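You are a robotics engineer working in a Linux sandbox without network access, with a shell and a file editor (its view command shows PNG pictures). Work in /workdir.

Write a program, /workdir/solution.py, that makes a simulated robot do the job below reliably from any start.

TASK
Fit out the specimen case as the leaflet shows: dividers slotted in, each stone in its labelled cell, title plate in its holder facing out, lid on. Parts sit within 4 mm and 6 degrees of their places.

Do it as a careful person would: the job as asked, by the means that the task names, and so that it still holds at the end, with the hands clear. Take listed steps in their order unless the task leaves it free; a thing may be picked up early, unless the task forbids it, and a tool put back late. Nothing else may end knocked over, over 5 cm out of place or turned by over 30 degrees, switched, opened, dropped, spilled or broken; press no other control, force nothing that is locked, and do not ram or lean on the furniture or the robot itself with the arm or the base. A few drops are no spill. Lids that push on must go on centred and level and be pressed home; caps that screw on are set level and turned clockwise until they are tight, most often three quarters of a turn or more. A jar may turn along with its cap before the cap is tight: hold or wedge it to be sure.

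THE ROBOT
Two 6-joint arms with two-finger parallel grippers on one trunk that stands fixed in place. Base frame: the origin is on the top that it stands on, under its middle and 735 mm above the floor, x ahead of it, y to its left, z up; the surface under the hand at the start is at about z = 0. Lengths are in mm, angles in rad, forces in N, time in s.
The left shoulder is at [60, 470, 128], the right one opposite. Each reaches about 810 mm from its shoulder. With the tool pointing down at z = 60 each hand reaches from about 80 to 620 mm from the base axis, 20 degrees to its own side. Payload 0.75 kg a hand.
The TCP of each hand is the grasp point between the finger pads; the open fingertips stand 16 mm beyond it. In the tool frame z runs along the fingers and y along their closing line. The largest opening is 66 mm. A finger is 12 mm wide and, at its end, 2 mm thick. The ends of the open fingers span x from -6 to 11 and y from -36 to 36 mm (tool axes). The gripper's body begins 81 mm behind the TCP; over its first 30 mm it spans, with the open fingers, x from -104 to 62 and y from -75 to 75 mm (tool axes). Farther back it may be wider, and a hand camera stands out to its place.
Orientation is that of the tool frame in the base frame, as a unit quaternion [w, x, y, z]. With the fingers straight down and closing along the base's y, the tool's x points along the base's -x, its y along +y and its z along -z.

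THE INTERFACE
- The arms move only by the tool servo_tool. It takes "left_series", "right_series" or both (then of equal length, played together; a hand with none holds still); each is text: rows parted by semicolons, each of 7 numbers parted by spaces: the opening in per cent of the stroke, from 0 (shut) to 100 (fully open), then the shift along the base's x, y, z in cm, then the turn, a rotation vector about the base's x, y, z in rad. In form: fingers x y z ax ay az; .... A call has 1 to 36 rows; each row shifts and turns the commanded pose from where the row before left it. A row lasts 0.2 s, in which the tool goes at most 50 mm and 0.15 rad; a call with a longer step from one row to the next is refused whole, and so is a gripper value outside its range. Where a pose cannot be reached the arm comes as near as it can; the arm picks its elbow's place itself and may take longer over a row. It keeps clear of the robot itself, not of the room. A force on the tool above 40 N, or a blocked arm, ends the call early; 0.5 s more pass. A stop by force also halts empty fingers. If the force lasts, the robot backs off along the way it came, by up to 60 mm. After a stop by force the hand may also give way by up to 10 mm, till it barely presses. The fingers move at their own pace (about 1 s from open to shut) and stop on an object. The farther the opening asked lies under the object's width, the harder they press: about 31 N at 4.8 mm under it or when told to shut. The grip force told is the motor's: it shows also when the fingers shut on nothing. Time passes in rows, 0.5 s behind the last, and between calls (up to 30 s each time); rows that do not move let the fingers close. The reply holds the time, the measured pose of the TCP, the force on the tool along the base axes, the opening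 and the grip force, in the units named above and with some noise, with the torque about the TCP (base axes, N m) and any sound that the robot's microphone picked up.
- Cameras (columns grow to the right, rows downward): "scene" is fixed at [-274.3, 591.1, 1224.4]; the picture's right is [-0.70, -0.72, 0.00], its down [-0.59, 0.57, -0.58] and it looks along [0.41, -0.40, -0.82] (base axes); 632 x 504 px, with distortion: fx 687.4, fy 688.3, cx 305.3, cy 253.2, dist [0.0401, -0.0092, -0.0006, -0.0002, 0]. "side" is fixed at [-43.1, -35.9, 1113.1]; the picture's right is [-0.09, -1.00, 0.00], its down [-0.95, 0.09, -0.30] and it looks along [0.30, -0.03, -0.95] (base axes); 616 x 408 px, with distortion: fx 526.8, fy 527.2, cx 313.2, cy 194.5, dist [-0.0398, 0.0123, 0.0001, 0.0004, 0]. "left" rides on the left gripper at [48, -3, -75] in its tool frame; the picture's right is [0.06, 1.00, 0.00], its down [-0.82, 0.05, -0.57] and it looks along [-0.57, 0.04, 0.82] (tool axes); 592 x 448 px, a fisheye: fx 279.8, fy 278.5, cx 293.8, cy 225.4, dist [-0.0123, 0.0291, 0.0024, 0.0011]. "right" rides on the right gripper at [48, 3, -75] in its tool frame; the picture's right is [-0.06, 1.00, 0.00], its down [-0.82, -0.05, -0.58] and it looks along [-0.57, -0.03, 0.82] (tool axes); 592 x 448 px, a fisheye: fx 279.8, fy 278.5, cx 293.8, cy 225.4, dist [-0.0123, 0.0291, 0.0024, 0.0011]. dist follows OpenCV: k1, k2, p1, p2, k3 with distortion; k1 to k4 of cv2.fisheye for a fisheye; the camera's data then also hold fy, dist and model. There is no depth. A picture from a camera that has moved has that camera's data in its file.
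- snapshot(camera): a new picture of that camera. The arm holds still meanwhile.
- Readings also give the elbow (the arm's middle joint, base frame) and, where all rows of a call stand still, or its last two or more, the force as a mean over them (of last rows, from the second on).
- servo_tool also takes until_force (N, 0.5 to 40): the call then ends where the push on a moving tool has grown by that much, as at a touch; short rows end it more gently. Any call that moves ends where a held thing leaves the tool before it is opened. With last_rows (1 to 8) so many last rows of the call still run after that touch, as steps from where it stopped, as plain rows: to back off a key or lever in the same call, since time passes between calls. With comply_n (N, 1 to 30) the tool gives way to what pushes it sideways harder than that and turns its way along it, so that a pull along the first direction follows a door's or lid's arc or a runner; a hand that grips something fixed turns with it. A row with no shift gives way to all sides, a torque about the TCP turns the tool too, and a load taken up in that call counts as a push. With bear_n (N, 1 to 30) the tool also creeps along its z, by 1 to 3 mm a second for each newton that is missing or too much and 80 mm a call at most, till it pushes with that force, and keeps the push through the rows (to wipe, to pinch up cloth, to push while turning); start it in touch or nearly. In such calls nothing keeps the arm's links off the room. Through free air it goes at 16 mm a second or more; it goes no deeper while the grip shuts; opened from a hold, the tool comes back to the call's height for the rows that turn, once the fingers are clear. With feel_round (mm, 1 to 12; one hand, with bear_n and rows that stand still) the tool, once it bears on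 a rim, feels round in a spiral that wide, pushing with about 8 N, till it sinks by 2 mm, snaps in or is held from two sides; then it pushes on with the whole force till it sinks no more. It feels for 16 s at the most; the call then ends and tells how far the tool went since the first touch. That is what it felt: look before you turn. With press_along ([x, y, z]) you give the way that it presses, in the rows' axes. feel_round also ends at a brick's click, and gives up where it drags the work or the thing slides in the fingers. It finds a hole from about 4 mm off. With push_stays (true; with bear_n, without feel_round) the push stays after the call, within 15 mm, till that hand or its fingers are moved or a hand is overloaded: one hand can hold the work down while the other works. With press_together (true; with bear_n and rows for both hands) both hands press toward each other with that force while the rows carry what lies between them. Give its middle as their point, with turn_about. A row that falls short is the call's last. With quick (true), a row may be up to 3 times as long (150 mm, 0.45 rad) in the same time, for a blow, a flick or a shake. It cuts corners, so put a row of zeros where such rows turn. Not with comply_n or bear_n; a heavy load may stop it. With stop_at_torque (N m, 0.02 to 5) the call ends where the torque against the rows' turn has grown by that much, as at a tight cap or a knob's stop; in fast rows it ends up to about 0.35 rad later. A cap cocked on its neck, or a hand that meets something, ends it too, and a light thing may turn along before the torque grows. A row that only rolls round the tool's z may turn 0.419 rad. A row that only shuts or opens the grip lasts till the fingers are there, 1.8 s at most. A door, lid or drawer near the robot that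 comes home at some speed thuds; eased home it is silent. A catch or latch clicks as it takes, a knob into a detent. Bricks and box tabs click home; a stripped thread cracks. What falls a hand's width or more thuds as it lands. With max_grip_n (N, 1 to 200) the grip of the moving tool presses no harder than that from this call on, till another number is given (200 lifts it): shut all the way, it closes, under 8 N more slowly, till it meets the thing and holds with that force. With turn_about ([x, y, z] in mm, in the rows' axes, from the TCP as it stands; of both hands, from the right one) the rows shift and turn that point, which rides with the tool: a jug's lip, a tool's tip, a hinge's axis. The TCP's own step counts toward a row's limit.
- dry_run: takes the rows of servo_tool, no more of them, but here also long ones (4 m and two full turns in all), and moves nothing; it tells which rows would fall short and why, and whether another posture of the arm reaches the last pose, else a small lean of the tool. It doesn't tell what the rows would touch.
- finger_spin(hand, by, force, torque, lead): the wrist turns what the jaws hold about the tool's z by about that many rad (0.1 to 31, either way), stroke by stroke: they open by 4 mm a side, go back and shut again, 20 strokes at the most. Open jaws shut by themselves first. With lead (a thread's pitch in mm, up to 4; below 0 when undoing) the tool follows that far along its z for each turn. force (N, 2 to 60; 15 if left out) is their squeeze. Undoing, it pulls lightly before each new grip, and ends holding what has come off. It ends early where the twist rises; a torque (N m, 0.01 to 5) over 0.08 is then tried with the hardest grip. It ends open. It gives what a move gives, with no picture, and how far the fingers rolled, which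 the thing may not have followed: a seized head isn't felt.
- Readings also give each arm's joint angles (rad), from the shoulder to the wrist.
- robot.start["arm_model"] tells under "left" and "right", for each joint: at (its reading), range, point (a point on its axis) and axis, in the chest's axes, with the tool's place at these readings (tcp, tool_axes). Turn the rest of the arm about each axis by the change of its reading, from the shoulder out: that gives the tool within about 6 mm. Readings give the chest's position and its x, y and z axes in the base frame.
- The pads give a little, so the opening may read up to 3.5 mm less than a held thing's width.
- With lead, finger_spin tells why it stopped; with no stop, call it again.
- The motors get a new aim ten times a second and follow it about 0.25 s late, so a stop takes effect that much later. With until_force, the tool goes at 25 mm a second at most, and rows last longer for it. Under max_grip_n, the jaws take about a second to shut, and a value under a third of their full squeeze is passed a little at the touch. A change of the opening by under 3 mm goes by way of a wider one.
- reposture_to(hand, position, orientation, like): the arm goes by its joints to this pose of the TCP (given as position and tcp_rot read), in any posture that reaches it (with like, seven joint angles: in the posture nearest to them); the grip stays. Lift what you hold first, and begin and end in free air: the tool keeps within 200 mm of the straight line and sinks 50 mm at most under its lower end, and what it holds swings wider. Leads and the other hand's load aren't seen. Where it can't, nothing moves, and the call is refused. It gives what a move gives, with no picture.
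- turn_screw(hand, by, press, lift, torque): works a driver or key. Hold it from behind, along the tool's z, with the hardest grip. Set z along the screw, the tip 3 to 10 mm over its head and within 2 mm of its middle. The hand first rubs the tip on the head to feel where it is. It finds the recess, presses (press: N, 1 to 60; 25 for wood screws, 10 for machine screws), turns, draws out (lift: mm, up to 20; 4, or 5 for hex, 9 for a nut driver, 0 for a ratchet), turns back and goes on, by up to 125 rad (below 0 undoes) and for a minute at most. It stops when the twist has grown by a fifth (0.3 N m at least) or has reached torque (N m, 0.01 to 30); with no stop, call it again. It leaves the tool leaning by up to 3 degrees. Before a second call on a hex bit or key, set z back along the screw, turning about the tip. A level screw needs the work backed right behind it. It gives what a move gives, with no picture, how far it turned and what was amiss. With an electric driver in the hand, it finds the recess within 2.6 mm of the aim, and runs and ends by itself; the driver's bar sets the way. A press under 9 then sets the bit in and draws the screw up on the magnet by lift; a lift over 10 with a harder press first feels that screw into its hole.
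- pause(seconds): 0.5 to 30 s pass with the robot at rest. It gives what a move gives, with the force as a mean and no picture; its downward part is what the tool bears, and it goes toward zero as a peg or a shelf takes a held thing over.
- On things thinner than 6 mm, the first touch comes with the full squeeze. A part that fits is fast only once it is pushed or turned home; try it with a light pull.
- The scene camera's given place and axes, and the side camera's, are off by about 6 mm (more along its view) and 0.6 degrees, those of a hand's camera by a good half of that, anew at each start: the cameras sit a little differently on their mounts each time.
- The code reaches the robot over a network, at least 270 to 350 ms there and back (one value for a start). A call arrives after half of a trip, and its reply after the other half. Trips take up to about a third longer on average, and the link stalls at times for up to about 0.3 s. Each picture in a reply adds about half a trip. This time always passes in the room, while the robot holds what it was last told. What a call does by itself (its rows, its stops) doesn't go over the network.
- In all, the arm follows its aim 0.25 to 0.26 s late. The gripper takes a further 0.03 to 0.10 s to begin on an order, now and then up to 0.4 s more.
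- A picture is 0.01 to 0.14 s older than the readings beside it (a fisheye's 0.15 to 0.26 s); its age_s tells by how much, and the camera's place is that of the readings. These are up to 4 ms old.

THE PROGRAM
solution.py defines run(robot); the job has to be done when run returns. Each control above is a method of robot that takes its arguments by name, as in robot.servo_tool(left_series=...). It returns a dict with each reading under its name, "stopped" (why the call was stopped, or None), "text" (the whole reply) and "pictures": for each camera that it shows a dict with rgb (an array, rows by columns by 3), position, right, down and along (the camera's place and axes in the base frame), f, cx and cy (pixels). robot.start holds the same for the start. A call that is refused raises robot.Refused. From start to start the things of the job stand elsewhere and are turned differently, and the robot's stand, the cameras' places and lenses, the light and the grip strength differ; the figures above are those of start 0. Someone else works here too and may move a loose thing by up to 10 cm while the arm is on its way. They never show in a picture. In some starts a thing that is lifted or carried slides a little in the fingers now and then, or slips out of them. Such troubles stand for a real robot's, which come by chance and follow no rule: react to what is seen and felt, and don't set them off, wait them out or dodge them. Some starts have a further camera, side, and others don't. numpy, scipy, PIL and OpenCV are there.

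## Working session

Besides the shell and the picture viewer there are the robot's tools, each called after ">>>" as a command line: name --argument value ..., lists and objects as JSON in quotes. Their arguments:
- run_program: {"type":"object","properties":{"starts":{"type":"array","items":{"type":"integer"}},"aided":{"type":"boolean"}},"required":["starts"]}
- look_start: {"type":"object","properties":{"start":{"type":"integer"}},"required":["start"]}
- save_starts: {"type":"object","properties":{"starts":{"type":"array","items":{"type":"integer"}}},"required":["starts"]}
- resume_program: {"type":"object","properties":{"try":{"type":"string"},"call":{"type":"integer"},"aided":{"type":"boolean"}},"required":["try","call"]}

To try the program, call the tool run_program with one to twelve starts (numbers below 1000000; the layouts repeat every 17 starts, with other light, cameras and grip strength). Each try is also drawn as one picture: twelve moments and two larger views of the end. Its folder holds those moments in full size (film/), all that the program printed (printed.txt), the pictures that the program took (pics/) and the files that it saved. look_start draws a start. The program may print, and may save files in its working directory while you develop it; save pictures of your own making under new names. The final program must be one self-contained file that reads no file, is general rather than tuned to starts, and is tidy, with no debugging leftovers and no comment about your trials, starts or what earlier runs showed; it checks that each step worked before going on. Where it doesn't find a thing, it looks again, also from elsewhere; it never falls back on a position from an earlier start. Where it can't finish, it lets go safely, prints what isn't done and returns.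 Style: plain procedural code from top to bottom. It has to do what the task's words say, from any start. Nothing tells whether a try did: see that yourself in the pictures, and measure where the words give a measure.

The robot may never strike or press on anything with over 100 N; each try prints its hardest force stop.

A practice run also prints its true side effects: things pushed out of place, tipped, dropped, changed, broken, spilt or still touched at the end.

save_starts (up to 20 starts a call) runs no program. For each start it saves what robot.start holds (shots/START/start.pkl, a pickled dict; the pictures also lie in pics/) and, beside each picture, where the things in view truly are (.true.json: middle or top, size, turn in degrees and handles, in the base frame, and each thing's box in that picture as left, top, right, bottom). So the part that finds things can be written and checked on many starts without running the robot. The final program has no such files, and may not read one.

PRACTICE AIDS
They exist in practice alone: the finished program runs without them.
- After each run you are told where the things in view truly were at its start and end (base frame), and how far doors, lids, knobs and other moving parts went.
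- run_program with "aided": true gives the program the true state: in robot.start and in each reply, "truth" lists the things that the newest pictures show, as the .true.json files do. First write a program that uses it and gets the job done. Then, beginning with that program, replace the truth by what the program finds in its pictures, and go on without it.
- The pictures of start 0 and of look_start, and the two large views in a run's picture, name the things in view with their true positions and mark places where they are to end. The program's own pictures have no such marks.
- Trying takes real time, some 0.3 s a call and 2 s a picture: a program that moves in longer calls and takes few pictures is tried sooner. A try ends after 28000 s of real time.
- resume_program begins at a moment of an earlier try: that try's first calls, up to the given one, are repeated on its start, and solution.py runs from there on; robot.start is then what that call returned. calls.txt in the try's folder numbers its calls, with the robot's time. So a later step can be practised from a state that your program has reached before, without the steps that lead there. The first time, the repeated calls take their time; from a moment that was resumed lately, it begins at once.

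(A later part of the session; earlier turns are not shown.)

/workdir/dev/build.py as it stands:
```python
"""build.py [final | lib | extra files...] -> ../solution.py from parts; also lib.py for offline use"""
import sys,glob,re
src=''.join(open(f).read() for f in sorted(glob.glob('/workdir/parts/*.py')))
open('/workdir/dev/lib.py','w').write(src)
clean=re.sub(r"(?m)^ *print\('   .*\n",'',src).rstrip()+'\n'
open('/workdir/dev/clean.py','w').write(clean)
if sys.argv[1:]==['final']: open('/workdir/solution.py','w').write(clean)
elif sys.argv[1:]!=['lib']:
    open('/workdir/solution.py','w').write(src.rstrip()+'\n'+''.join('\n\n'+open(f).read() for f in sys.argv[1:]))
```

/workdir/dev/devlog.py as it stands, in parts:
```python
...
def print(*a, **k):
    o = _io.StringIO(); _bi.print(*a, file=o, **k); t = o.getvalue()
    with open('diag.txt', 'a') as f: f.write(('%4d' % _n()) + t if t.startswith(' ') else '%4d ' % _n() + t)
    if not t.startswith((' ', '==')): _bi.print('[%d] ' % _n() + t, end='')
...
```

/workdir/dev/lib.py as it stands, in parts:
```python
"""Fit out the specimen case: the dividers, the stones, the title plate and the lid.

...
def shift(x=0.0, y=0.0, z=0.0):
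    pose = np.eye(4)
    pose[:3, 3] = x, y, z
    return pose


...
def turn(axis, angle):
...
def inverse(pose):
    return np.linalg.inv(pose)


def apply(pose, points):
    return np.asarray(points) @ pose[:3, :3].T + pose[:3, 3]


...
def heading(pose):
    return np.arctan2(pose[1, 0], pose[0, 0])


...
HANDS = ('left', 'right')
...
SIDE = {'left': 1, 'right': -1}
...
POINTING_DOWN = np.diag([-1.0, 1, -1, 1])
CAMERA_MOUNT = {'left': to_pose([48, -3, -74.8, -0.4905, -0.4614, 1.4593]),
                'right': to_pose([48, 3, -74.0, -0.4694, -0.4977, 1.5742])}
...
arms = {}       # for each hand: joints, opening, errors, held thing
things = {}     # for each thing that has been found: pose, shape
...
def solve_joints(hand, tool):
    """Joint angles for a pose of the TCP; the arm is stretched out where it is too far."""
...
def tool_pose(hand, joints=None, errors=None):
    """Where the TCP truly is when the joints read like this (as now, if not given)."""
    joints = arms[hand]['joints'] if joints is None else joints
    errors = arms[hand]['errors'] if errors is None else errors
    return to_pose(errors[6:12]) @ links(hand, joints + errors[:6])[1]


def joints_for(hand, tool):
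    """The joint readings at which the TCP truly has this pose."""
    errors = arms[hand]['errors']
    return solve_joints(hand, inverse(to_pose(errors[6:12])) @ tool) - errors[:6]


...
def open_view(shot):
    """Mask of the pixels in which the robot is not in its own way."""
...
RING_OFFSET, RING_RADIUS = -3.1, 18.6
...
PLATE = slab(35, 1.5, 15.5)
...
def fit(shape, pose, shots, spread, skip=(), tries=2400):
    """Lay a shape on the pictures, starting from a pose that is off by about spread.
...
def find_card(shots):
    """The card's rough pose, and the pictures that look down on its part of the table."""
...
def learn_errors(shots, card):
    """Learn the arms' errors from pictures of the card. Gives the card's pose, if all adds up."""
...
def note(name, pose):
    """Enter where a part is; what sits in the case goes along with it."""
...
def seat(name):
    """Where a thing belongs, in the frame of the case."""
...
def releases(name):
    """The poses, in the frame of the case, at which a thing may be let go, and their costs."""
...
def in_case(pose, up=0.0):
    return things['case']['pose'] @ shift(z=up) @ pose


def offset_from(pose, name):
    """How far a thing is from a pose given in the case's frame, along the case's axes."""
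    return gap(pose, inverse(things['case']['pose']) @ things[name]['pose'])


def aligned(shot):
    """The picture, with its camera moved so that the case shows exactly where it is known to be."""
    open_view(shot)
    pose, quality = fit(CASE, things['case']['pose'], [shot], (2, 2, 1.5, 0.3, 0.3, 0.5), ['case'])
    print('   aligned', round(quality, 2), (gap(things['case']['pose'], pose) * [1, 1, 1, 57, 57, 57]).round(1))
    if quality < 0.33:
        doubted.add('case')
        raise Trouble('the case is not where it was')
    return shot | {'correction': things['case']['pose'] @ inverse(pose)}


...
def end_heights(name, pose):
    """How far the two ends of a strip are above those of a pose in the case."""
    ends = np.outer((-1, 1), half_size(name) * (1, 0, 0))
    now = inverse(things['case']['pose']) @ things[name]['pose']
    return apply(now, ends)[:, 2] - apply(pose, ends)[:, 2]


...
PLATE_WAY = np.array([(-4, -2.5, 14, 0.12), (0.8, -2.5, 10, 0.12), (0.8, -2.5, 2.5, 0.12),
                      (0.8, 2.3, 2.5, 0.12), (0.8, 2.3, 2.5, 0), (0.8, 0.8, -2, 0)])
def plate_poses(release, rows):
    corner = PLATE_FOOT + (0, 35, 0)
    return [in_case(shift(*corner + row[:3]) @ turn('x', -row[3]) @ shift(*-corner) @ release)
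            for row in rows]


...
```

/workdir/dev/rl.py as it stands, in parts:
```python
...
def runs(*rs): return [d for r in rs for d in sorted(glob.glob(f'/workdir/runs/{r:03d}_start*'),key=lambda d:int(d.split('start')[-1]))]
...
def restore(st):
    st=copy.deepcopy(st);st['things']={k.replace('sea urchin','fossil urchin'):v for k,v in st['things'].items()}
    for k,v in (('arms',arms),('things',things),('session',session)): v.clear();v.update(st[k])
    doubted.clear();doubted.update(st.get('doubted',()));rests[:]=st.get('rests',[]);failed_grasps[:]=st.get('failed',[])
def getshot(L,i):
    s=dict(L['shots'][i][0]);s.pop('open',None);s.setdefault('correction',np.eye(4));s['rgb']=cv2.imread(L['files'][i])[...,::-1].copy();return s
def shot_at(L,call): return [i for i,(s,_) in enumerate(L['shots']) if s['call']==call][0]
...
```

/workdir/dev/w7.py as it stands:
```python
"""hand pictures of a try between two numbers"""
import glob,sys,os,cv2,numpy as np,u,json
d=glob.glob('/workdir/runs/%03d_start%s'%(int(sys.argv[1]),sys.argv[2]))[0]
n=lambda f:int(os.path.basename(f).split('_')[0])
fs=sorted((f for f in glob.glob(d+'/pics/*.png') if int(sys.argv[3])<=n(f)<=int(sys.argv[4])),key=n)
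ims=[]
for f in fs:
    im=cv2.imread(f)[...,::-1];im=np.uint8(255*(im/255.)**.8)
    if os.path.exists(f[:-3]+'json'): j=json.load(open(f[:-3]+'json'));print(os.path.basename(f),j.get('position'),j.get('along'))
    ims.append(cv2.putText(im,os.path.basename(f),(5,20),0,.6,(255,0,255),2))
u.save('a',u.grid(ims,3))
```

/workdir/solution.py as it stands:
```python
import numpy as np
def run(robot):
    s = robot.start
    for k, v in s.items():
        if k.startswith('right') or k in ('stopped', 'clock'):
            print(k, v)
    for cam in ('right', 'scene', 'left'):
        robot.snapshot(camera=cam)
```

```bash
cd /workdir; cp solution_027.py solution.py; cd dev; python build.py lib; cp ../solution_027.py ../solution.py; cat > rp.py <<'E'
"""rebuild state of a final-build try from its pictures"""
import glob,os,json,cv2,numpy as np,pickle,sys
import lib
from lib import *
MOUNT={'left':dict(p=[48,-3,-75],r=[0.06,1,0],d=[-0.82,0.05,-0.57]),'right':dict(p=[48,3,-75])}
def campose(j):
    R=np.array([j['right'],j['down'],j['along']],float).T;U,_,V=np.linalg.svd(R)
    T=np.eye(4);T[:3,:3]=U@V;T[:3,3]=j['position'];return T
def load(run,start):
    d='/workdir/runs/%03d_start%d/pics/'%(run,start);out={};last={h:None for h in HANDS}
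    for f in sorted(glob.glob(d+'*t.png'),key=lambda f:int(os.path.basename(f).split('_')[0])):
        n,h=os.path.basename(f)[:-4].split('_');j=json.load(open(f[:-3]+'json'))
        q=solve_joints(h,campose(j)@inverse(CAMERA_MOUNT[h]))
        rq={k:(solve_joints(k,shift(260,400*SIDE[k],230)@POINTING_DOWN),66.) for k in HANDS};rq[h]=(q,66.)
        if int(n):out[int(n)]={'hand':h,'joints':q,'rgb':cv2.imread(f)[...,::-1].copy(),'focal':np.array([j['f'],j['fy']]),'dist':np.array(j['dist']),'centre':np.array([j['cx'],j['cy']]),'correction':np.eye(4),'arms':rq}
    return out
def setup(run,start):
    S=load(run,start)
    for h in HANDS: arms[h]={'errors':np.zeros(18),'held':None,'opening':66.,'width':66.,'joints':solve_joints(h,shift(260,400*SIDE[h],230)@POINTING_DOWN)}
    pk='/workdir/dev/cal_%d_%d.pkl'%(run,start)
    if os.path.exists(pk): e,card=pickle.load(open(pk,'rb'))
    else:
        ks=sorted(S);hs=[S[k]['hand'] for k in ks];ch=[i for i in range(1,len(hs)) if hs[i]!=hs[i-1]]
        sv=[S[k] for k in ks[:ch[1]]];cs=[S[k] for k in ks[ch[1]:ch[1]+16]]
        card,facing=find_card(sv);card=learn_errors(facing+cs,card)
        e={h:arms[h]['errors'] for h in HANDS};pickle.dump((e,card),open(pk,'wb'))
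    for h in HANDS: arms[h]['errors']=e[h]
    for s in S.values(): s.pop('open',None)
    note('case',card@shift(-RING_OFFSET))
    return S
if __name__=='__main__':
    S=setup(int(sys.argv[1]),int(sys.argv[2]));np.set_printoptions(precision=3,suppress=True,linewidth=150)
    print(things['case']['pose'][:3,3],np.degrees(heading(things['case']['pose'])));[print(h,arms[h]['errors']) for h in HANDS]
E
export OMP_NUM_THREADS=1; (python rp.py 27 221 > o1.txt 2>&1 & python rp.py 27 229 > o2.txt 2>&1; wait); cat o1.txt o2.txt; python w7.py 028 221 271 280
```

```text
   calibration 22 [11, 11] 2
[405.086  -2.795  19.4  ] -0.42926724338120736
left [ 0.006  0.003 -0.004 -0.027 -0.018 -0.006 -0.11  -1.029  1.339 -0.003  0.     0.    -1.822  1.703  5.69   0.002 -0.     0.002]
right [-0.008  0.009 -0.004 -0.002 -0.008  0.002  0.021  1.047  0.451  0.003 -0.006 -0.     5.489 -1.226 -0.59  -0.004 -0.005  0.004]
   calibration 22 [11, 11] 2
[395.835 -49.477  19.4  ] -0.03598172753236212
left [-0.013 -0.     0.005  0.033  0.019 -0.018 -0.647  0.813  0.544  0.002 -0.002  0.     2.052  0.963  1.38   0.003 -0.002 -0.003]
right [-0.021 -0.001  0.001  0.06   0.021 -0.06   0.849 -0.848  2.739  0.006  0.001 -0.    -0.529 -2.394  3.722  0.006 -0.003  0.001]
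276_right.png [410.5, -19.3, 105.6] [0.6276, 0.6043, -0.4908]
277_scene.png [657.8, -702.9, 828.1] [-0.3219, 0.5688, -0.7569]
278_left.png [213.5, 401.3, 307.2] [0.5643, 0.0507, -0.824]
```

View /workdir/runs/028_start221/pics/276_right.png

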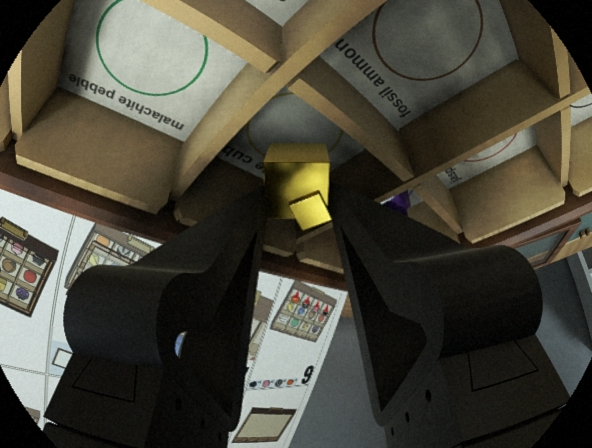

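```bash
cd /workdir/dev; cat devlog.py; export OMP_NUM_THREADS=1; cat > q1.py <<'E'
from rp import *
np.set_printoptions(precision=1,suppress=True,linewidth=150)
S=setup(27,229);name='title plate'
def prep(k,w):
    s=S[k];h=s['hand'];s['arms'][h]=(s['joints'],w);s.pop('open',None);return s
rel=releases(name)[0][0];D=np.array([1,1,1,57.3,57.3,57.3])
things[name]={'shape':PLATE,'pose':in_case(rel)}
def rep(tag,p,q): 
    things[name]['pose']=p;print(tag,round(q,2),offset_from(rel,name)*D,'ends',end_heights(name,rel))
for own,obs,guess in ((548,550,in_case(rel,38)),(557,None,plate_poses(rel,PLATE_WAY)[0]),(559,560,plate_poses(rel,PLATE_WAY)[-1])):
    shots=[aligned(prep(own,2))]
    if obs:
        S[obs]['arms']['right']=(S[own]['joints'],2);shots.append(aligned(prep(obs,66)))
    rep('guess %d'%own,guess,0)
    for sp in ((1.5,0.7,2,1.5,6,0.7),(4,1.5,5,3,15,1.7)):
        for tip in (0,-.3,.3):
            p,q=fit(PLATE,guess@turn('y',tip),shots,sp,[name]);rep('   %s %.1f'%(sp,tip),p,q)
E
python q1.py
```

```text
# ---- development wrapper ----
import pickle as _pk, copy as _cp, time as _tm, traceback as _tb
np.set_printoptions(suppress=True, linewidth=200, precision=2)
LOG = dict(calls=[], shots=[], marks=[], notes=[])
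import builtins as _bi, io as _io
def print(*a, **k):
    o = _io.StringIO(); _bi.print(*a, file=o, **k); t = o.getvalue()
    with open('diag.txt', 'a') as f: f.write(('%4d' % _n()) + t if t.startswith(' ') else '%4d ' % _n() + t)
    if not t.startswith((' ', '==')): _bi.print('[%d] ' % _n() + t, end='')
class _Proxy:
    def __init__(s, r): s._r = r; s.start = r.start; s.Refused = r.Refused
    def __getattr__(s, n):
        f = getattr(s._r, n)
        def call(**k):
            r = f(**k)
            LOG['calls'].append((n, k, {a: b for a, b in r.items() if a != 'pictures'}))
            if r.get('stopped'): print('   [%d] stopped: %s' % (_n(), r['stopped']))
            t = r.get('text', '')
            for line in t.splitlines():
                if any(w in line.lower() for w in ('reach', 'sound', 'heard', 'thud', 'click')): print('   [%d] %s' % (_n(), line[:200]))
            return r
        return call
_BASE = [0]
def _n(): return _BASE[0] + len(LOG['calls'])
def _state(): return _cp.deepcopy(dict(arms=arms, doubted=doubted, rests=rests, failed=failed_grasps, things={k: {a: b for a, b in v.items() if a != 'shots'} for k, v in things.items()}, session={k: v for k, v in session.items() if k not in ('robot', 'shots')}))
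def mark(name): LOG['marks'].append((name, _n(), _state())); print('== [%d] %s  (cpu %.0f)' % (_n(), name, _tm.process_time())); _dump()
def _dump(): _pk.dump(LOG, open('log.pkl', 'wb'))
_photo = photograph
def photograph(hand):
    s = _photo(hand); s['call'] = _n()
    LOG['shots'].append(({k: v for k, v in s.items() if k != 'rgb'}, _state()))
    return s
_run = run
def run(robot):
    LOG['start'] = {a: b for a, b in robot.start.items() if a != 'pictures'}
    try: _run(_Proxy(robot))
    except Exception: print(_tb.format_exc())
    finally: mark('end')
   aligned 0.24 [ 1.4 -0.4 -0.4 -0.   0.  -0.1]Traceback (most recent call last):
  File "/workdir/dev/q1.py", line 11, in <module>
    shots=[aligned(prep(own,2))]
           ~~~~~~~^^^^^^^^^^^^^
  File "/workdir/dev/lib.py", line 2091, in aligned
    raise Trouble('the case is not where it was')
lib.Trouble: the case is not where it was
```

```bash
cd /workdir; ls runs/019_start130 runs/026_* | head -30; grep -h -A12 "title" runs/019_start13[0-4]/diag.txt | grep -E "held by|at end|ends|seat" | head -60
```

```text
runs/019_start130:
calls.txt
diag.txt
film
film.png
log.pkl
pics
printed.txt
solution.py

runs/026_start210:
calls.txt
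diag.txt
film
film.png
log.pkl
pics
printed.txt
solution.py

runs/026_start212:
calls.txt
diag.txt
film
film.png
log.pkl
pics
printed.txt
solution.py

 464   held by left seen by ['left', 'right'] 0.72 [ 0.2 -0.   0.7  0.2 -1.4 -0. ]
 471   at end [-0.4 -0.1  2.9 -0.3 -0.3 -0.2]
 473   held by left seen by ['left', 'right'] 0.67 [ 1.5  0.7 -4.5  1.3 -3.8 -0. ]
 473   ends [-3.7  1.1] [ 1.4 -1.5 -1.3 -4.  -1.7 -1.1]
 477   seat quality 0.76
 477   seat True 0.8 0.9 [ 0.7 -0.3  0.2 -0.4  0.3  0. ]
 477   seat True 301.0 301.5 [ 36.3 295.5 -44.2  -0.    0.3  -0.3]
 494   seat True 330.6 331.5 [ 39.9 325.2 -44.1   0.1   0.2  -0.5]
 491   held by left seen by ['left', 'right'] 0.73 [-0.4 -0.2  0.5  0.3  0.4  0.5]
 495   at end [ 0.1  1.  -0.2 -0.3 -0.1 -0.1]
 497   held by left seen by ['left', 'right'] 0.71 [0.1 0.3 0.1 0.7 0.1 0. ]
 497   ends [-0.1  0.1] [ 0.4  0.9 -0.  -0.1 -0.8 -0. ]
 501   seat quality 0.73
 501   seat True 0.9 1.0 [ 0.3 -0.3  0.8  0.2  0.1  0.3]
 501   seat True 387.6 517.9 [ 96.2 372.9 -44.2  -0.8   0.4 -58.3]
 510   held by left seen by ['left'] 0.83 [-0.1  2.   0.3 -1.1 -0.1  0.4]
 520   seat quality 0.88
 432   held by right seen by ['right', 'left'] 0.65 [-0.7  0.1  0.2 -0.4  0.2 -0.1]
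 439   at end [-0.4  2.4  3.5  0.3 -0.2 -0. ]
 441   held by right seen by ['right', 'left'] 0.73 [-1.2  0.2 -1.7 -0.3  8.6 -0.8]
 441   ends [ 7.4 -3.5] [0.3 3.6 2.  8.9 0.1 1.3]
 448   held by right seen by ['right', 'left'] 0.71 [ 0.9 -0.1  1.9  1.5 -1.6  1.2]
 453   at end [ 0.4  0.  -0.2 -0.1 -0.  -0.2]
 455   held by right seen by ['right', 'left'] 0.66 [ 0.7 -0.2 -0.1 -1.2  0.1  0.7]
 455   ends [-0.4 -0.2] [ 0.2 -0.7 -0.3 -0.2  1.1  0.5]
 459   seat quality 0.74
 459   seat True 2.5 4.6 [-1.8  0.   1.8  1.7  3.3  1.3]
 459   seat True 300.6 300.7 [ 36.  295.2 -43.5  -0.    0.   -0.1]
 469   held by left seen by ['left'] 0.78 [-0.3  2.3  0.6  0.  -0.3  0.2]
 479   seat quality 0.86
 479   seat True 1.4 2.3 [-0.6 -1.1  0.6  0.4  0.1  0.1]
```

```bash
cd /workdir/dev; export OMP_NUM_THREADS=1; python - <<'E'
s=open('q1.py').read()
s=s.replace("rel=releases","""def aligned(shot):
    open_view(shot)
    pose,q=max((fit(CASE,things['case']['pose']@shift(*o),[shot],(4,4,4,.8,.8,1),['case']) for o in ((0,0,0),(3,0,0),(-3,0,0),(0,3,0),(0,-3,0))),key=lambda f:f[1])
    print('  al',round(q,2),gap(things['case']['pose'],pose)*[1,1,1,57,57,57])
    return shot|{'correction':things['case']['pose']@inverse(pose)}
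rel=releases""")
s=s.replace("things[name]={","[note(n,in_case(seat(n))) for n in DIVIDERS]\nthings[name]={")
open('q1.py','w').write(s)
E
python q1.py; cd ..; grep -h -B1 -A3 "at end" runs/01[789]_*/diag.txt | grep -E "held by|at end|ends" | cut -c1-110 | paste - - - - 2>/dev/null | awk '{$1=$1};1' | sed 's/held by//g; s/seen by//g; s/\[.left., .right.\]//g; s/\[.right., .left.\]//g' | cut -c1-230
```

```text
  al 0.34 [ 1.3 -0.5 -0.4 -0.1  0.1 -0.2]
  al 0.71 [ 1.5  0.3 -0.1  0.4  0.1  0.2]
guess 548 0 [-0.  0. 38.  0. -0. -0.] ends [38. 38.]
   (1.5, 0.7, 2, 1.5, 6, 0.7) 0.0 0.54 [ 0.1 -1.2 37.5  2.   0.3  0.8] ends [38.8 36.3]
   (1.5, 0.7, 2, 1.5, 6, 0.7) -0.3 0.5 [  0.4  -1.2  38.3 -11.4  -1.4  -2.2] ends [31.3 45.2]
   (1.5, 0.7, 2, 1.5, 6, 0.7) 0.3 0.55 [-0.3  0.2 39.4 15.8  0.8  3.8] ends [49.  29.9]
   (4, 1.5, 5, 3, 15, 1.7) 0.0 0.54 [ 0.1 -1.3 37.4  2.2  0.4  0.9] ends [38.8 36.1]
   (4, 1.5, 5, 3, 15, 1.7) -0.3 0.45 [ 0.5  0.4 35.7 -6.7  0.2 -1.6] ends [31.6 39.8]
   (4, 1.5, 5, 3, 15, 1.7) 0.3 0.54 [-0.2  0.7 39.  20.1  0.9  4.7] ends [51.1 27. ]
  al 0.35 [ 1.   0.   0.1  0.1  0.3 -0.1]
guess 557 0 [-4.  -0.4 18.1 -6.9 -0.   0. ] ends [13.9 22.3]
   (1.5, 0.7, 2, 1.5, 6, 0.7) 0.0 0.7 [-3.5  1.4 18.9 -8.4 -0.3 -0.3] ends [13.8 24. ]
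   (1.5, 0.7, 2, 1.5, 6, 0.7) -0.3 0.57 [ -3.3   0.9  18.  -22.3  -0.3  -3.8] ends [ 4.8 31.3]
   (1.5, 0.7, 2, 1.5, 6, 0.7) 0.3 0.68 [-3.2 -0.5 17.9  3.   0.2  2.7] ends [19.8 16.1]
   (4, 1.5, 5, 3, 15, 1.7) 0.0 0.68 [-2.8  1.3 16.4 -8.6 -0.3 -0.3] ends [11.2 21.6]
   (4, 1.5, 5, 3, 15, 1.7) -0.3 0.63 [ -3.3  -0.2  18.4 -12.7  -0.3  -1.5] ends [10.7 26.1]
   (4, 1.5, 5, 3, 15, 1.7) 0.3 0.62 [-3.4 -0.8 18.9  0.9  0.1  2. ] ends [19.4 18.3]
  al 0.43 [ 1.3 -0.1 -0.1 -0.3  0.2 -0.3]
  al 0.71 [ 1.7  0.3 -0.3  0.3  0.1  0.2]
guess 559 0 [ 0.8  0.8 -2.   0.  -0.  -0. ] ends [-2. -2.]
   (1.5, 0.7, 2, 1.5, 6, 0.7) 0.0 0.71 [ 1.1  2.1 -1.6  1.9  0.5 -0.7] ends [-0.5 -2.8]
   (1.5, 0.7, 2, 1.5, 6, 0.7) -0.3 0.61 [ 1.   1.3 -1.5 -9.4  0.6 -3.5] ends [-7.2  4.3]
   (1.5, 0.7, 2, 1.5, 6, 0.7) 0.3 0.75 [ 0.8  0.5 -1.  10.1  0.6  1.4] ends [ 5.1 -7.2]
   (4, 1.5, 5, 3, 15, 1.7) 0.0 0.73 [ 0.4 -1.3  0.7  3.   0.4 -0.3] ends [ 2.5 -1.2]
   (4, 1.5, 5, 3, 15, 1.7) -0.3 0.63 [ 1.2  0.4 -2.8 -3.5  0.9 -2.2] ends [-4.9 -0.7]
   (4, 1.5, 5, 3, 15, 1.7) 0.3 0.71 [ 0.4  0.9  1.1 13.1  0.5  2.1] ends [ 9.  -6.9]
427 at end [ 1.1 1.7 -2.6 -0.5 -0.6 0.5] 429  right   0.77 [ 0.4 -0. -0.3 -0.1 2.6 -0. ] 469 at end [ 0.2 0. 0.6 -0.3 -0.3 -0.2] 471  left   0.68 [ 0.9 0.3 -0.5 1.3 0.6 -0.5]
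432 at end [ 0.1 2.1 0.1 0.2 -0.2 0.2] 434  left   0.65 [ 0.7 -0. -0.3 -0.6 -3.5 -0.2] 431 at end [ 0.3 0.5 0.2 -0.1 -0.2 0.1] 433  left   0.71 [-0.8 0.3 -0.9 0.5 -3.8 -0.9]
706 at end [-0.1 0.8 -0.2 -0.1 -0. -0.1] 708  left   0.73 [ 1.9 0.3 -2.6 -0.7 -4.1 -0.1] 478 at end [ 0.5 -0.2 -0.1 -0.5 -0. -0. ] 480  left   0.66 [ 0.1 -0.5 1.7 0. 4.1 0.2]
460 at end [-0.4 1.3 0.2 -0.1 -0.2 -0.3] 462  left   0.73 [ 0. 0.2 0.7 -0.7 0.8 0.3] 444 at end [ 0.1 1. -0.5 -0.1 0. 0.2] 446  right   0.7 [ 0.2 0.3 -0.9 -0.7 0.8 0.2]
439 at end [ 0.2 0.8 0.2 -0.2 -0.1 -0.1] 441  left   0.68 [ 0.4 0.2 -1.2 1.1 -0.1 -0.1] 457 at end [-0. 1. 0.3 0.3 -0. 0.2] 459  right   0.68 [ 0.9 -0.1 0.7 0.3 -3.4 0.1]
457 at end [ 0.2 0.7 -0.4 -0.2 0.1 0.1] 459  left   0.71 [ 0.8 0.4 0.1 1.7 -1.2 -0.3] 420 at end [-0. -1.4 0.6 -0.6 -0.3 -0.2] 422  left   0.68 [-0.5 0.6 -1. 0.5 1.3 -0.3]
436 at end [ 0.3 0.6 0.1 -0.3 -0.1 0.1] 438  right   0.58 [ 0.5 0. -0.5 -0.3 -0.6 0.3] 419 at end [ 0.2 0.6 0. -0.3 0.2 0. ] 421  left   0.66 [-0.8 0.6 1.4 1.7 0.7 0.1]
440 at end [-0.2 0.8 0.1 -0.2 0.2 -0.1] 442  left   0.71 [ 1. 0.9 -0.9 1.8 0.3 -0.2] 437 at end [ 0.2 0.2 0.8 -0. -0.2 -0.4] 439  right   0.56 [ 0.1 -0. -0.1 -0.1 -0.4 -0.1]
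440 at end [-0.4 -0. 0.7 -0.3 0. -0.4] 442  left   0.7 [-0.6 0.6 0.3 1.8 1.5 0.1] 468 at end [ 0.1 -0.1 0.6 -0.4 -0.1 -0. ] 470  left   0.68 [-0.1 0.3 -1. 1.4 -1.8 -0.1]
452 at end [-0.3 0.1 -0.3 -0.4 -0.1 -0.3] 454  left   0.73 [ 0.9 0.5 -2.9 -0.9 -4.9 -0.3] 437 at end [ 0.3 0.1 0.8 -0.3 0. -0.2] 439  left   0.8 [ 0.2 0.4 -4.1 0.8 -9.6 -0.1]
606 at end [-0.3 -0.8 1.9 -0. -0.3 0. ] 608  right   0.8 [-1. 0.4 -0.6 -0.5 4.7 -0.8] 619 at end [ 0.2 0.5 -0.5 -0.3 -0.2 -0.2] 621  right   0.8 [ 0.6 -0.1 -0.2 0.4 1.3 0.5]
438 at end [ 0.1 0.4 0.4 -0.2 -0.1 -0.2] 440  left   0.77 [ 0.2 0.2 -1.1 0.4 -1.8 0.1] 471 at end [-0.3 0.4 0.6 -0.2 -0. -0.2] 473  left   0.67 [-0. 0.4 -0.7 0.7 -0.2 0.3]
471 at end [-0.4 -0.1 2.9 -0.3 -0.3 -0.2] 473  left   0.67 [ 1.5 0.7 -4.5 1.3 -3.8 -0. ] 495 at end [ 0.1 1. -0.2 -0.3 -0.1 -0.1] 497  left   0.71 [0.1 0.3 0.1 0.7 0.1 0. ]
439 at end [-0.4 2.4 3.5 0.3 -0.2 -0. ] 441  right   0.73 [-1.2 0.2 -1.7 -0.3 8.6 -0.8] 453 at end [ 0.4 0. -0.2 -0.1 -0. -0.2] 455  right   0.66 [ 0.7 -0.2 -0.1 -1.2 0.1 0.7]
424 at end [ 0. 2.4 3.5 0.4 -0.4 0.1] 426  right   0.71 [-0.3 0.4 3. 0.6 1.7 -0.3] 440 at end [-0.2 0.8 0.7 0.1 -0.1 0.3] 442  right   0.64 [ 0.2 0.7 -1.8 0.6 1.8 0. ]
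404 at end [ 0.3 0.6 0. -0.1 -0.3 -0. ] 406  right   0.69 [ 0.4 -0.2 0.3 0.1 -0.5 0.3] 413 at end [-0.1 1.5 0.2 -0.2 0.1 0.1] 415  right   0.72 [ 0.7 0.2 0.5 -0.2 0.3 -0.3]
518 at end [-0.3 0.5 0.9 -0.2 -0.1 -0.2] 520  left   0.78 [-0.2 0.1 -0.3 -0.1 -1.4 0.3]
```

```bash
cd /workdir/dev; cat rl.py; export OMP_NUM_THREADS=1; cat >> q1.py <<'E'
print('---- hand height')
t0,t1=(tool_pose('right',S[k]['joints']) for k in (557,559))
ih=inverse(t0)@plate_poses(rel,PLATE_WAY)[0];rep('believed at end',t1@ih,0);print('tcp in plate',inverse(ih)[:3,3],inverse(ih)[:3,2])
E
sed -i 's/^for own,obs,guess in (/for own,obs,guess in () and (/' q1.py; python q1.py
```

```text
"""offline access to a run's log"""
import pickle,glob,os,copy,time,json,numpy as np,cv2,u,lib
from lib import *
np.set_printoptions(suppress=True,linewidth=220,precision=2)
def rundir(r,s=None): return sorted(glob.glob(f'/workdir/runs/{r:03d}_start{"*" if s is None else s}'))[0]
def runs(*rs): return [d for r in rs for d in sorted(glob.glob(f'/workdir/runs/{r:03d}_start*'),key=lambda d:int(d.split('start')[-1]))]
def load(d): 
    L=pickle.load(open(d+'/log.pkl','rb'));L['dir']=d;L['files']=sorted((f for f in glob.glob(d+'/pics/*t.png') if not os.path.basename(f).startswith('000_')),key=lambda f:int(os.path.basename(f).split('_')[0]));assert len(L['files'])>=len(L['shots']);return L
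def restore(st):
    st=copy.deepcopy(st);st['things']={k.replace('sea urchin','fossil urchin'):v for k,v in st['things'].items()}
    for k,v in (('arms',arms),('things',things),('session',session)): v.clear();v.update(st[k])
    doubted.clear();doubted.update(st.get('doubted',()));rests[:]=st.get('rests',[]);failed_grasps[:]=st.get('failed',[])
def getshot(L,i):
    s=dict(L['shots'][i][0]);s.pop('open',None);s.setdefault('correction',np.eye(4));s['rgb']=cv2.imread(L['files'][i])[...,::-1].copy();return s
def shot_at(L,call): return [i for i,(s,_) in enumerate(L['shots']) if s['call']==call][0]
def at(L,name): restore([m for m in L['marks'] if m[0]==name][0][2])
def draw(shot,items,k=1,gam=.7):
    im=(255*(shot['rgb']/255.)**gam).astype(np.uint8)
    if k!=1: im=cv2.resize(im,None,fx=k,fy=k,interpolation=cv2.INTER_CUBIC)
    cam=camera_pose(shot)
    for shape,pose,col in items:
        e=shape['edges'];ok=~behind(apply(inverse(pose),cam[:3,3]),e[:,:3],shape['screens'],.3)
        for a,b in zip(*[(project(shot,apply(inverse(cam)@pose,e[ok,:3]+s*e[ok,3:6]*.7))+.5)*k-.5 for s in (-1,1)]):
            cv2.line(im,np.int32(a*16).tolist(),np.int32(b*16).tolist(),col,1,cv2.LINE_AA,4)
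    return im
def rel(a,b): return gap(np.eye(4),inverse(a)@b)*[1,1,1,57.3,57.3,57.3]
def vec(T): return rel(np.eye(4),T)
def readings(L,c):
    take_readings(L['calls'][c-1][2])
---- hand height
believed at end 0 [-0.2  1.1  0.2 -0.4 -0.3  0.1] ends [-0.1  0.4]
tcp in plate [-4.   2.4 25.9] [ 0.  0. -1.]
```

```bash
cd /workdir/dev; export OMP_NUM_THREADS=1; cat > q2.py <<'E'
from rl import *
import sys,re,io,contextlib
name='title plate';rl_=releases(name)[0][0]
def tips(hand,shots,spread=(1,0.7,1,1.5,2,0.7)):
    pose=things[name]['pose'];grip=apply(inverse(pose)@tool_pose(hand),np.array([0,0,13.]))*(1,0,1)
    out=[]
    for a in np.radians(range(-15,16,5)):
        p,q=fit(PLATE,pose@shift(*grip)@turn('y',a)@shift(*-grip),shots,spread,[name],800)
        out.append((q,p))
    return out,grip
def show(hand,shots,tag):
    pose=things[name]['pose']
    out,grip=tips(hand,shots);q,p=max(out,key=lambda f:f[0]);z=offset_from(rl_,name)[2];things[name]['pose']=p
    print(tag,hand,'grip',grip[[0,2]].round(),'z %.1f'%z,np.array([o[0] for o in out]),'best',end_heights(name,rl_).round(1),'y %.1f'%offset_from(rl_,name)[1],flush=True);things[name]['pose']=pose
if __name__=='__main__':
  for d in runs(17,18,19)[int(sys.argv[1])::2]:
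    L=load(d);txt=open(d+'/diag.txt').read()
    for m in re.finditer(r'(\d+) +at end',txt):
        c=int(m.group(1));i=shot_at(L,c+1);restore(L['shots'][i+1][1])
        hand=L['shots'][i][0]['hand']
        with contextlib.redirect_stdout(io.StringIO()): shots=[aligned(getshot(L,i)),aligned(getshot(L,i+1))]
        show(hand,shots,d[-3:]+' %d'%c+(' FAIL' if 'does not go' in txt[m.end():m.end()+700] else ' ok  '))
E
(python q2.py 0 > o1.txt 2>&1 & python q2.py 1 > o2.txt 2>&1; wait); cat o1.txt o2.txt; cat >> q1.py <<'E'
import q2
arms['right']['joints']=S[559]['joints'];S[560]['arms']['right']=(S[559]['joints'],2)
q2.show('right',[aligned(prep(559,2)),aligned(prep(560,66))],'229')
E
python q1.py | tail -1
```

```text
110 427 ok   right grip [-2. 14.] z -2.6 [0.5  0.58 0.71 0.77 0.75 0.62 0.6 ] best [-1.8 -3. ] y 1.1
112 432 ok   left grip [ 4. 11.] z 0.1 [0.6  0.61 0.64 0.55 0.59 0.52 0.6 ] best [-2.3  1.8] y 1.3
114 706 ok   left grip [ 3. 12.] z -0.2 [0.6  0.5  0.62 0.67 0.55 0.49 0.41] best [-0.9 -0. ] y 0.2
116 460 ok   left grip [ 4. 12.] z 0.2 [0.62 0.63 0.69 0.72 0.64 0.58 0.56] best [0.9 0.5] y 1.1
118 439 ok   left grip [ 4. 12.] z 0.2 [0.66 0.6  0.69 0.59 0.61 0.51 0.59] best [-2.5  2. ] y -0.6
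120 457 ok   left grip [ 2. 11.] z -0.4 [0.55 0.64 0.8  0.7  0.69 0.64 0.49] best [-3.7  0.6] y -0.8
122 436 ok   right grip [ 4. 12.] z 0.1 [0.56 0.47 0.57 0.59 0.55 0.41 0.43] best [-0.9  0.2] y 0.2
124 440 ok   left grip [ 5. 12.] z 0.1 [0.58 0.57 0.65 0.68 0.67 0.61 0.48] best [ 0.4 -0.3] y 0.1
126 440 ok   left grip [ 5. 11.] z 0.7 [0.62 0.66 0.68 0.65 0.68 0.57 0.56] best [-2.1  1.6] y -1.0
132 452 ok   left grip [ 4. 12.] z -0.3 [0.62 0.55 0.65 0.62 0.58 0.46 0.48] best [-4.   2.2] y -0.5
127 606 FAIL right grip [-4. 11.] z 1.9 [0.57 0.58 0.64 0.79 0.81 0.82 0.79] best [ 7.3 -4.4] y 1.6
127 619 ok   right grip [-4. 10.] z -0.5 [0.53 0.51 0.72 0.8  0.78 0.66 0.58] best [-0.2 -0.8] y -0.2
129 471 ok   left grip [ 3. 10.] z 0.6 [0.7  0.69 0.73 0.67 0.58 0.52 0.53] best [-2.3  3.1] y -0.7
133 495 ok   left grip [ 3. 11.] z -0.2 [0.57 0.61 0.66 0.71 0.7  0.6  0.6 ] best [-0.2  0.1] y 0.9
136 424 FAIL right grip [-5. 13.] z 3.5 [0.49 0.58 0.61 0.58 0.71 0.67 0.65] best [ 7.5 -1.2] y 4.6
136 440 ok   right grip [-4. 11.] z 0.7 [0.53 0.54 0.59 0.62 0.54 0.61 0.58] best [ 0.3 -0. ] y 0.2
142 413 ok   right grip [-1. 12.] z 0.2 [0.57 0.49 0.57 0.66 0.63 0.53 0.51] best [0.8 1. ] y 1.3
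111 469 ok   left grip [ 4. 11.] z 0.6 [0.56 0.52 0.64 0.65 0.63 0.53 0.48] best [1. 0.] y -0.7
113 431 ok   left grip [ 3. 11.] z 0.2 [0.61 0.5  0.66 0.65 0.6  0.53 0.52] best [-2.7  1. ] y -0.6
115 478 ok   left grip [ 3. 12.] z -0.1 [0.55 0.61 0.71 0.64 0.6  0.52 0.48] best [-3.8  1.8] y -0.6
117 444 ok   right grip [-4. 11.] z -0.5 [0.5  0.48 0.66 0.71 0.7  0.63 0.58] best [-0.8 -1.5] y 0.8
119 457 ok   right grip [-4. 11.] z 0.3 [0.6  0.61 0.68 0.68 0.51 0.49 0.47] best [-1.1  2.9] y -0.0
121 420 ok   left grip [ 4. 14.] z 0.6 [0.6  0.62 0.67 0.62 0.62 0.57 0.6 ] best [-2.2  3.1] y -2.2
123 419 ok   left grip [ 3. 11.] z 0.0 [0.54 0.63 0.57 0.62 0.54 0.59 0.56] best [-6.2  3.9] y -1.8
125 437 ok   right grip [-2. 12.] z 0.8 [0.57 0.47 0.57 0.56 0.43 0.34 0.35] best [0.4 1.9] y -0.2
131 468 ok   left grip [-1. 10.] z 0.6 [0.6  0.6  0.63 0.69 0.59 0.52 0.51] best [-0.6  1.1] y 0.2
135 437 ok   left grip [ 4. 10.] z 0.8 [0.55 0.54 0.78 0.65 0.67 0.61 0.62] best [-4.2  2.4] y 1.1
128 438 ok   left grip [ 3. 11.] z 0.4 [0.65 0.68 0.74 0.78 0.68 0.62 0.67] best [-0.9  0.5] y 0.5
130 471 ok   left grip [ 3. 10.] z 2.9 [0.59 0.56 0.54 0.62 0.56 0.62 0.59] best [ 9.1 -1.1] y 2.1
134 439 FAIL right grip [-1. 11.] z 3.5 [0.48 0.49 0.54 0.69 0.71 0.71 0.65] best [ 7.6 -3.6] y 3.8
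134 453 ok   right grip [-3. 11.] z -0.2 [0.57 0.58 0.6  0.66 0.55 0.59 0.48] best [-0.4 -0.2] y -0.7
139 404 ok   right grip [ 1. 11.] z 0.0 [0.55 0.57 0.66 0.69 0.54 0.48 0.45] best [-0.1  0.7] y 0.2
148 518 ok   left grip [ 3. 11.] z 0.9 [0.6  0.56 0.75 0.78 0.74 0.67 0.62] best [-0.3  1.7] y 0.7
229 right grip [-4. 13.] z 0.2 [0.53 0.57 0.69 0.68 0.73 0.73 0.77] best [ 9.  -8.1] y 4.9
```

```bash
cd /workdir/dev; export OMP_NUM_THREADS=1; sed -n '/^def note_stone/,$p' ../parts/75_stones.py; sed -n '/^def outline_in_case/,/^def /p' ../parts/75_stones.py | head -5; cat x5.py; cat > q3.py <<'E'
from rp import *
np.set_printoptions(precision=2,suppress=True,linewidth=150)
S=setup(27,221)
q=S[296]['joints'];t=tool_pose('left',q);print(q,t[:3,3],t[:3,2]);
for up in (0,5,10,20): print(up,joints_for('left',shift(z=up)@t))
E
python q3.py
```

```text
def note_stone(name, outline):
    """Enter a stone among the things; its frame's y runs the way in which it is narrowest."""
    widths, height = outline['widths'], STONES[name][0][2]
    narrowest = widths.argmin()
    widths = np.roll(widths, -narrowest)
    middle, eye = outline['middle'], outline['eye']
    level = support_height(middle + grid((-7, 0, 7), (-7, 0, 7), [0])).mean() + height / 2
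    middle = eye + (middle - eye) * (level - eye[2]) / (middle[2] - eye[2])
    shape = make_shape([(0, 0, 0, widths[12] / 2 - 1, widths[0] / 2 - 1, height / 2)])
    things[name] = {'shape': shape, 'widths': widths,
                    'pose': shift(*middle) @ turn('z', narrowest * np.pi / 24 - np.pi / 2)}
    doubted.discard(name)


def stone_costs(names, seen):
    """The mismatch of each name with a stone's outlines; the clearer views count for more."""
    return np.average([[mismatch(name, outline) for name in names] for outline in seen], axis=0,
                      weights=[outline['near'] / length(outline['eye'] - outline['middle']) ** 3
                               for outline in seen])


def find_stones(names, shots, middle=TABLE_MIDDLE, size=TABLE_SIZE):
    """Share out the names among the stones that the pictures show and that have none yet."""
    avoid = [name for name in things if name not in (*names, *doubted, 'mat')]
    sightings = []
    for spot in stone_spots(shots, middle, size, avoid):
        views = [shot for shot in sorted(shots, key=lambda shot: -nearness(shot, spot))
                 if nearness(shot, spot) > 0.1 and in_view(shot, spot[None])[0]
                 and not hidden(camera_pose(shot)[:3, 3], spot[None], names)[0]]
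        outlines = filter(None, (stone_outline(shot, spot) for shot in views))
        seen = list(itertools.islice(outlines, 3))
        if not seen or any(length(seen[0]['middle'] - other[0]['middle']) < 18
                           for other in sightings):
            continue
        best, second = np.sort(stone_costs(STONES, seen))[:2]
        if best < 9 and (best > 4 or second < best + 4 or seen[0]['near'] < 0.5):
            spot = seen[0]['middle']
            with contextlib.suppress(Trouble):
                shot = look(nearest_hand(spot), spot, spot + (0, 0, 200), names)
                seen = [*filter(None, [stone_outline(shot, spot)]), *seen]
        if best < 9:
            sightings.append(seen)
    costs = np.full((len(names), len(sightings) + len(names)), 8.0)
    for column, seen in enumerate(sightings):
        costs[:, column] = stone_costs(names, seen)
    for row, column in zip(*linear_sum_assignment(costs)):
        if column < len(sightings):
            note_stone(names[row], sightings[column][0])
            print('   %s %.1f next %.1f/%.1f' % (names[row], costs[row, column], np.sort(np.delete(costs[row], column))[0], np.sort(np.delete(costs[:, column], row), axis=0)[:1].sum()), things[names[row]]['pose'][:3, 3].round())


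def outline_in_case(name, shot):
    """Find a stone that lies in the case by its colour: its middle and its widths; or None."""
    size, tone, variation = STONES[name]
    frame, eye = things['case']['pose'] @ shift(z=0.7 * size[2]), camera_pose(shot)[:3, 3]
    view, valid = tones(shot, frame, (180, 240), 2)
def drop_looks(hand, middle, tag):
    middle = np.r_[middle[:2], 25]
    hand = nearest_hand(middle)
    calls = []
    for aside in ((0, 60), (0, -60), (-70, 0), (50, 0)):
        try:
            calls.append(look(hand, middle + (*aside, 0), middle + (*aside, 270) + (-40, 0, 0), things)['call'])
        except Trouble as t: print('   look', t)
    LOG['notes'].append((tag, calls, middle))
    print('   drop', tag, calls, middle.round())


def drop(hand, name, where):
    if where != 'lift':
        hold = inverse(arms[hand]['in_hand'])
        goal = hover_pose(hand, tool_pose(hand))
        to = things['case']['pose'][:2, 3] - things[name]['pose'][:2, 3]
        for share in ((0.9, 0.8, 0.7, 0.6) if where == 'case' else (0.45, 0.3)):
            g = joints_for(hand, shift(*to * share, 20) @ turn('z', 0) @ goal @ turn('z', 0.35))
            if joint_margin(g) > 0.02 and free_path(hand, g) is not None:
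                travel(hand, g); break
    middle = things[name]['pose'][:3, 3].copy()
    let_go(hand, 12); doubted.add(name)
    set_opening(hand, 40)
    drop_looks(hand, middle, name)


def run(robot):
    begin(robot)
    explore(); mark('explored')
    k = int(things['amethyst']['pose'][0, 3] + abs(things['jasper']['pose'][1, 3])) % 6 if is_known('amethyst') and is_known('jasper') else 0
    near = [n for n in STONES if is_known(n) and min(length(things[n]['pose'][:2, 3] - SHOULDER[h][:2, 3]) for h in HANDS) < 150]
    print('near base', near, 'k', k)
    for name in near[:2]:
        put_in_place(name); mark(name)
    global let_go
    real_let_go, count = let_go, [0]
    def trial_let_go(hand, gap_width):
        if gap_width == 5 and count[0] < 2:
            count[0] += 1
            go(hand, shift(z=14) @ tool_pose(hand), step=4)
            raise Trouble('trial')
        real_let_go(hand, gap_width)
    let_go = trial_let_go
    if k % 3 == 0:
        try:
            hand, _ = pick_up('title plate'); drop(hand, 'title plate', 'lift')
        except Trouble as t: print(t)
    else:
        put_in_place('title plate')
    mark('title plate')
    let_go = real_let_go
    if free_hands() == list(HANDS):
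        for name, where in zip((SHORT_DIVIDERS[0], LONG_DIVIDERS[0], SHORT_DIVIDERS[1], LONG_DIVIDERS[1]), np.roll(['lift', 'lift', 'way', 'lift', 'case', 'lift'], k)):
            try:
                for hand in HANDS: rise(hand)
                hand, _ = pick_up(name); drop(hand, name, where)
            except Trouble as t: print(name, t)
            mark(name)
    for hand in HANDS: rest(hand)
[-0.86  1.12  0.2   0.07  2.04  0.22] [426.18  63.31  82.97] [-0.1   0.18 -0.98]
0 [-0.86  1.12  0.2   0.07  2.04  0.22]
5 [-0.86  1.11  0.2   0.07  2.05  0.22]
10 [-0.86  1.11  0.2   0.07  2.06  0.22]
20 [-0.86  1.09  0.2   0.07  2.07  0.22]
```

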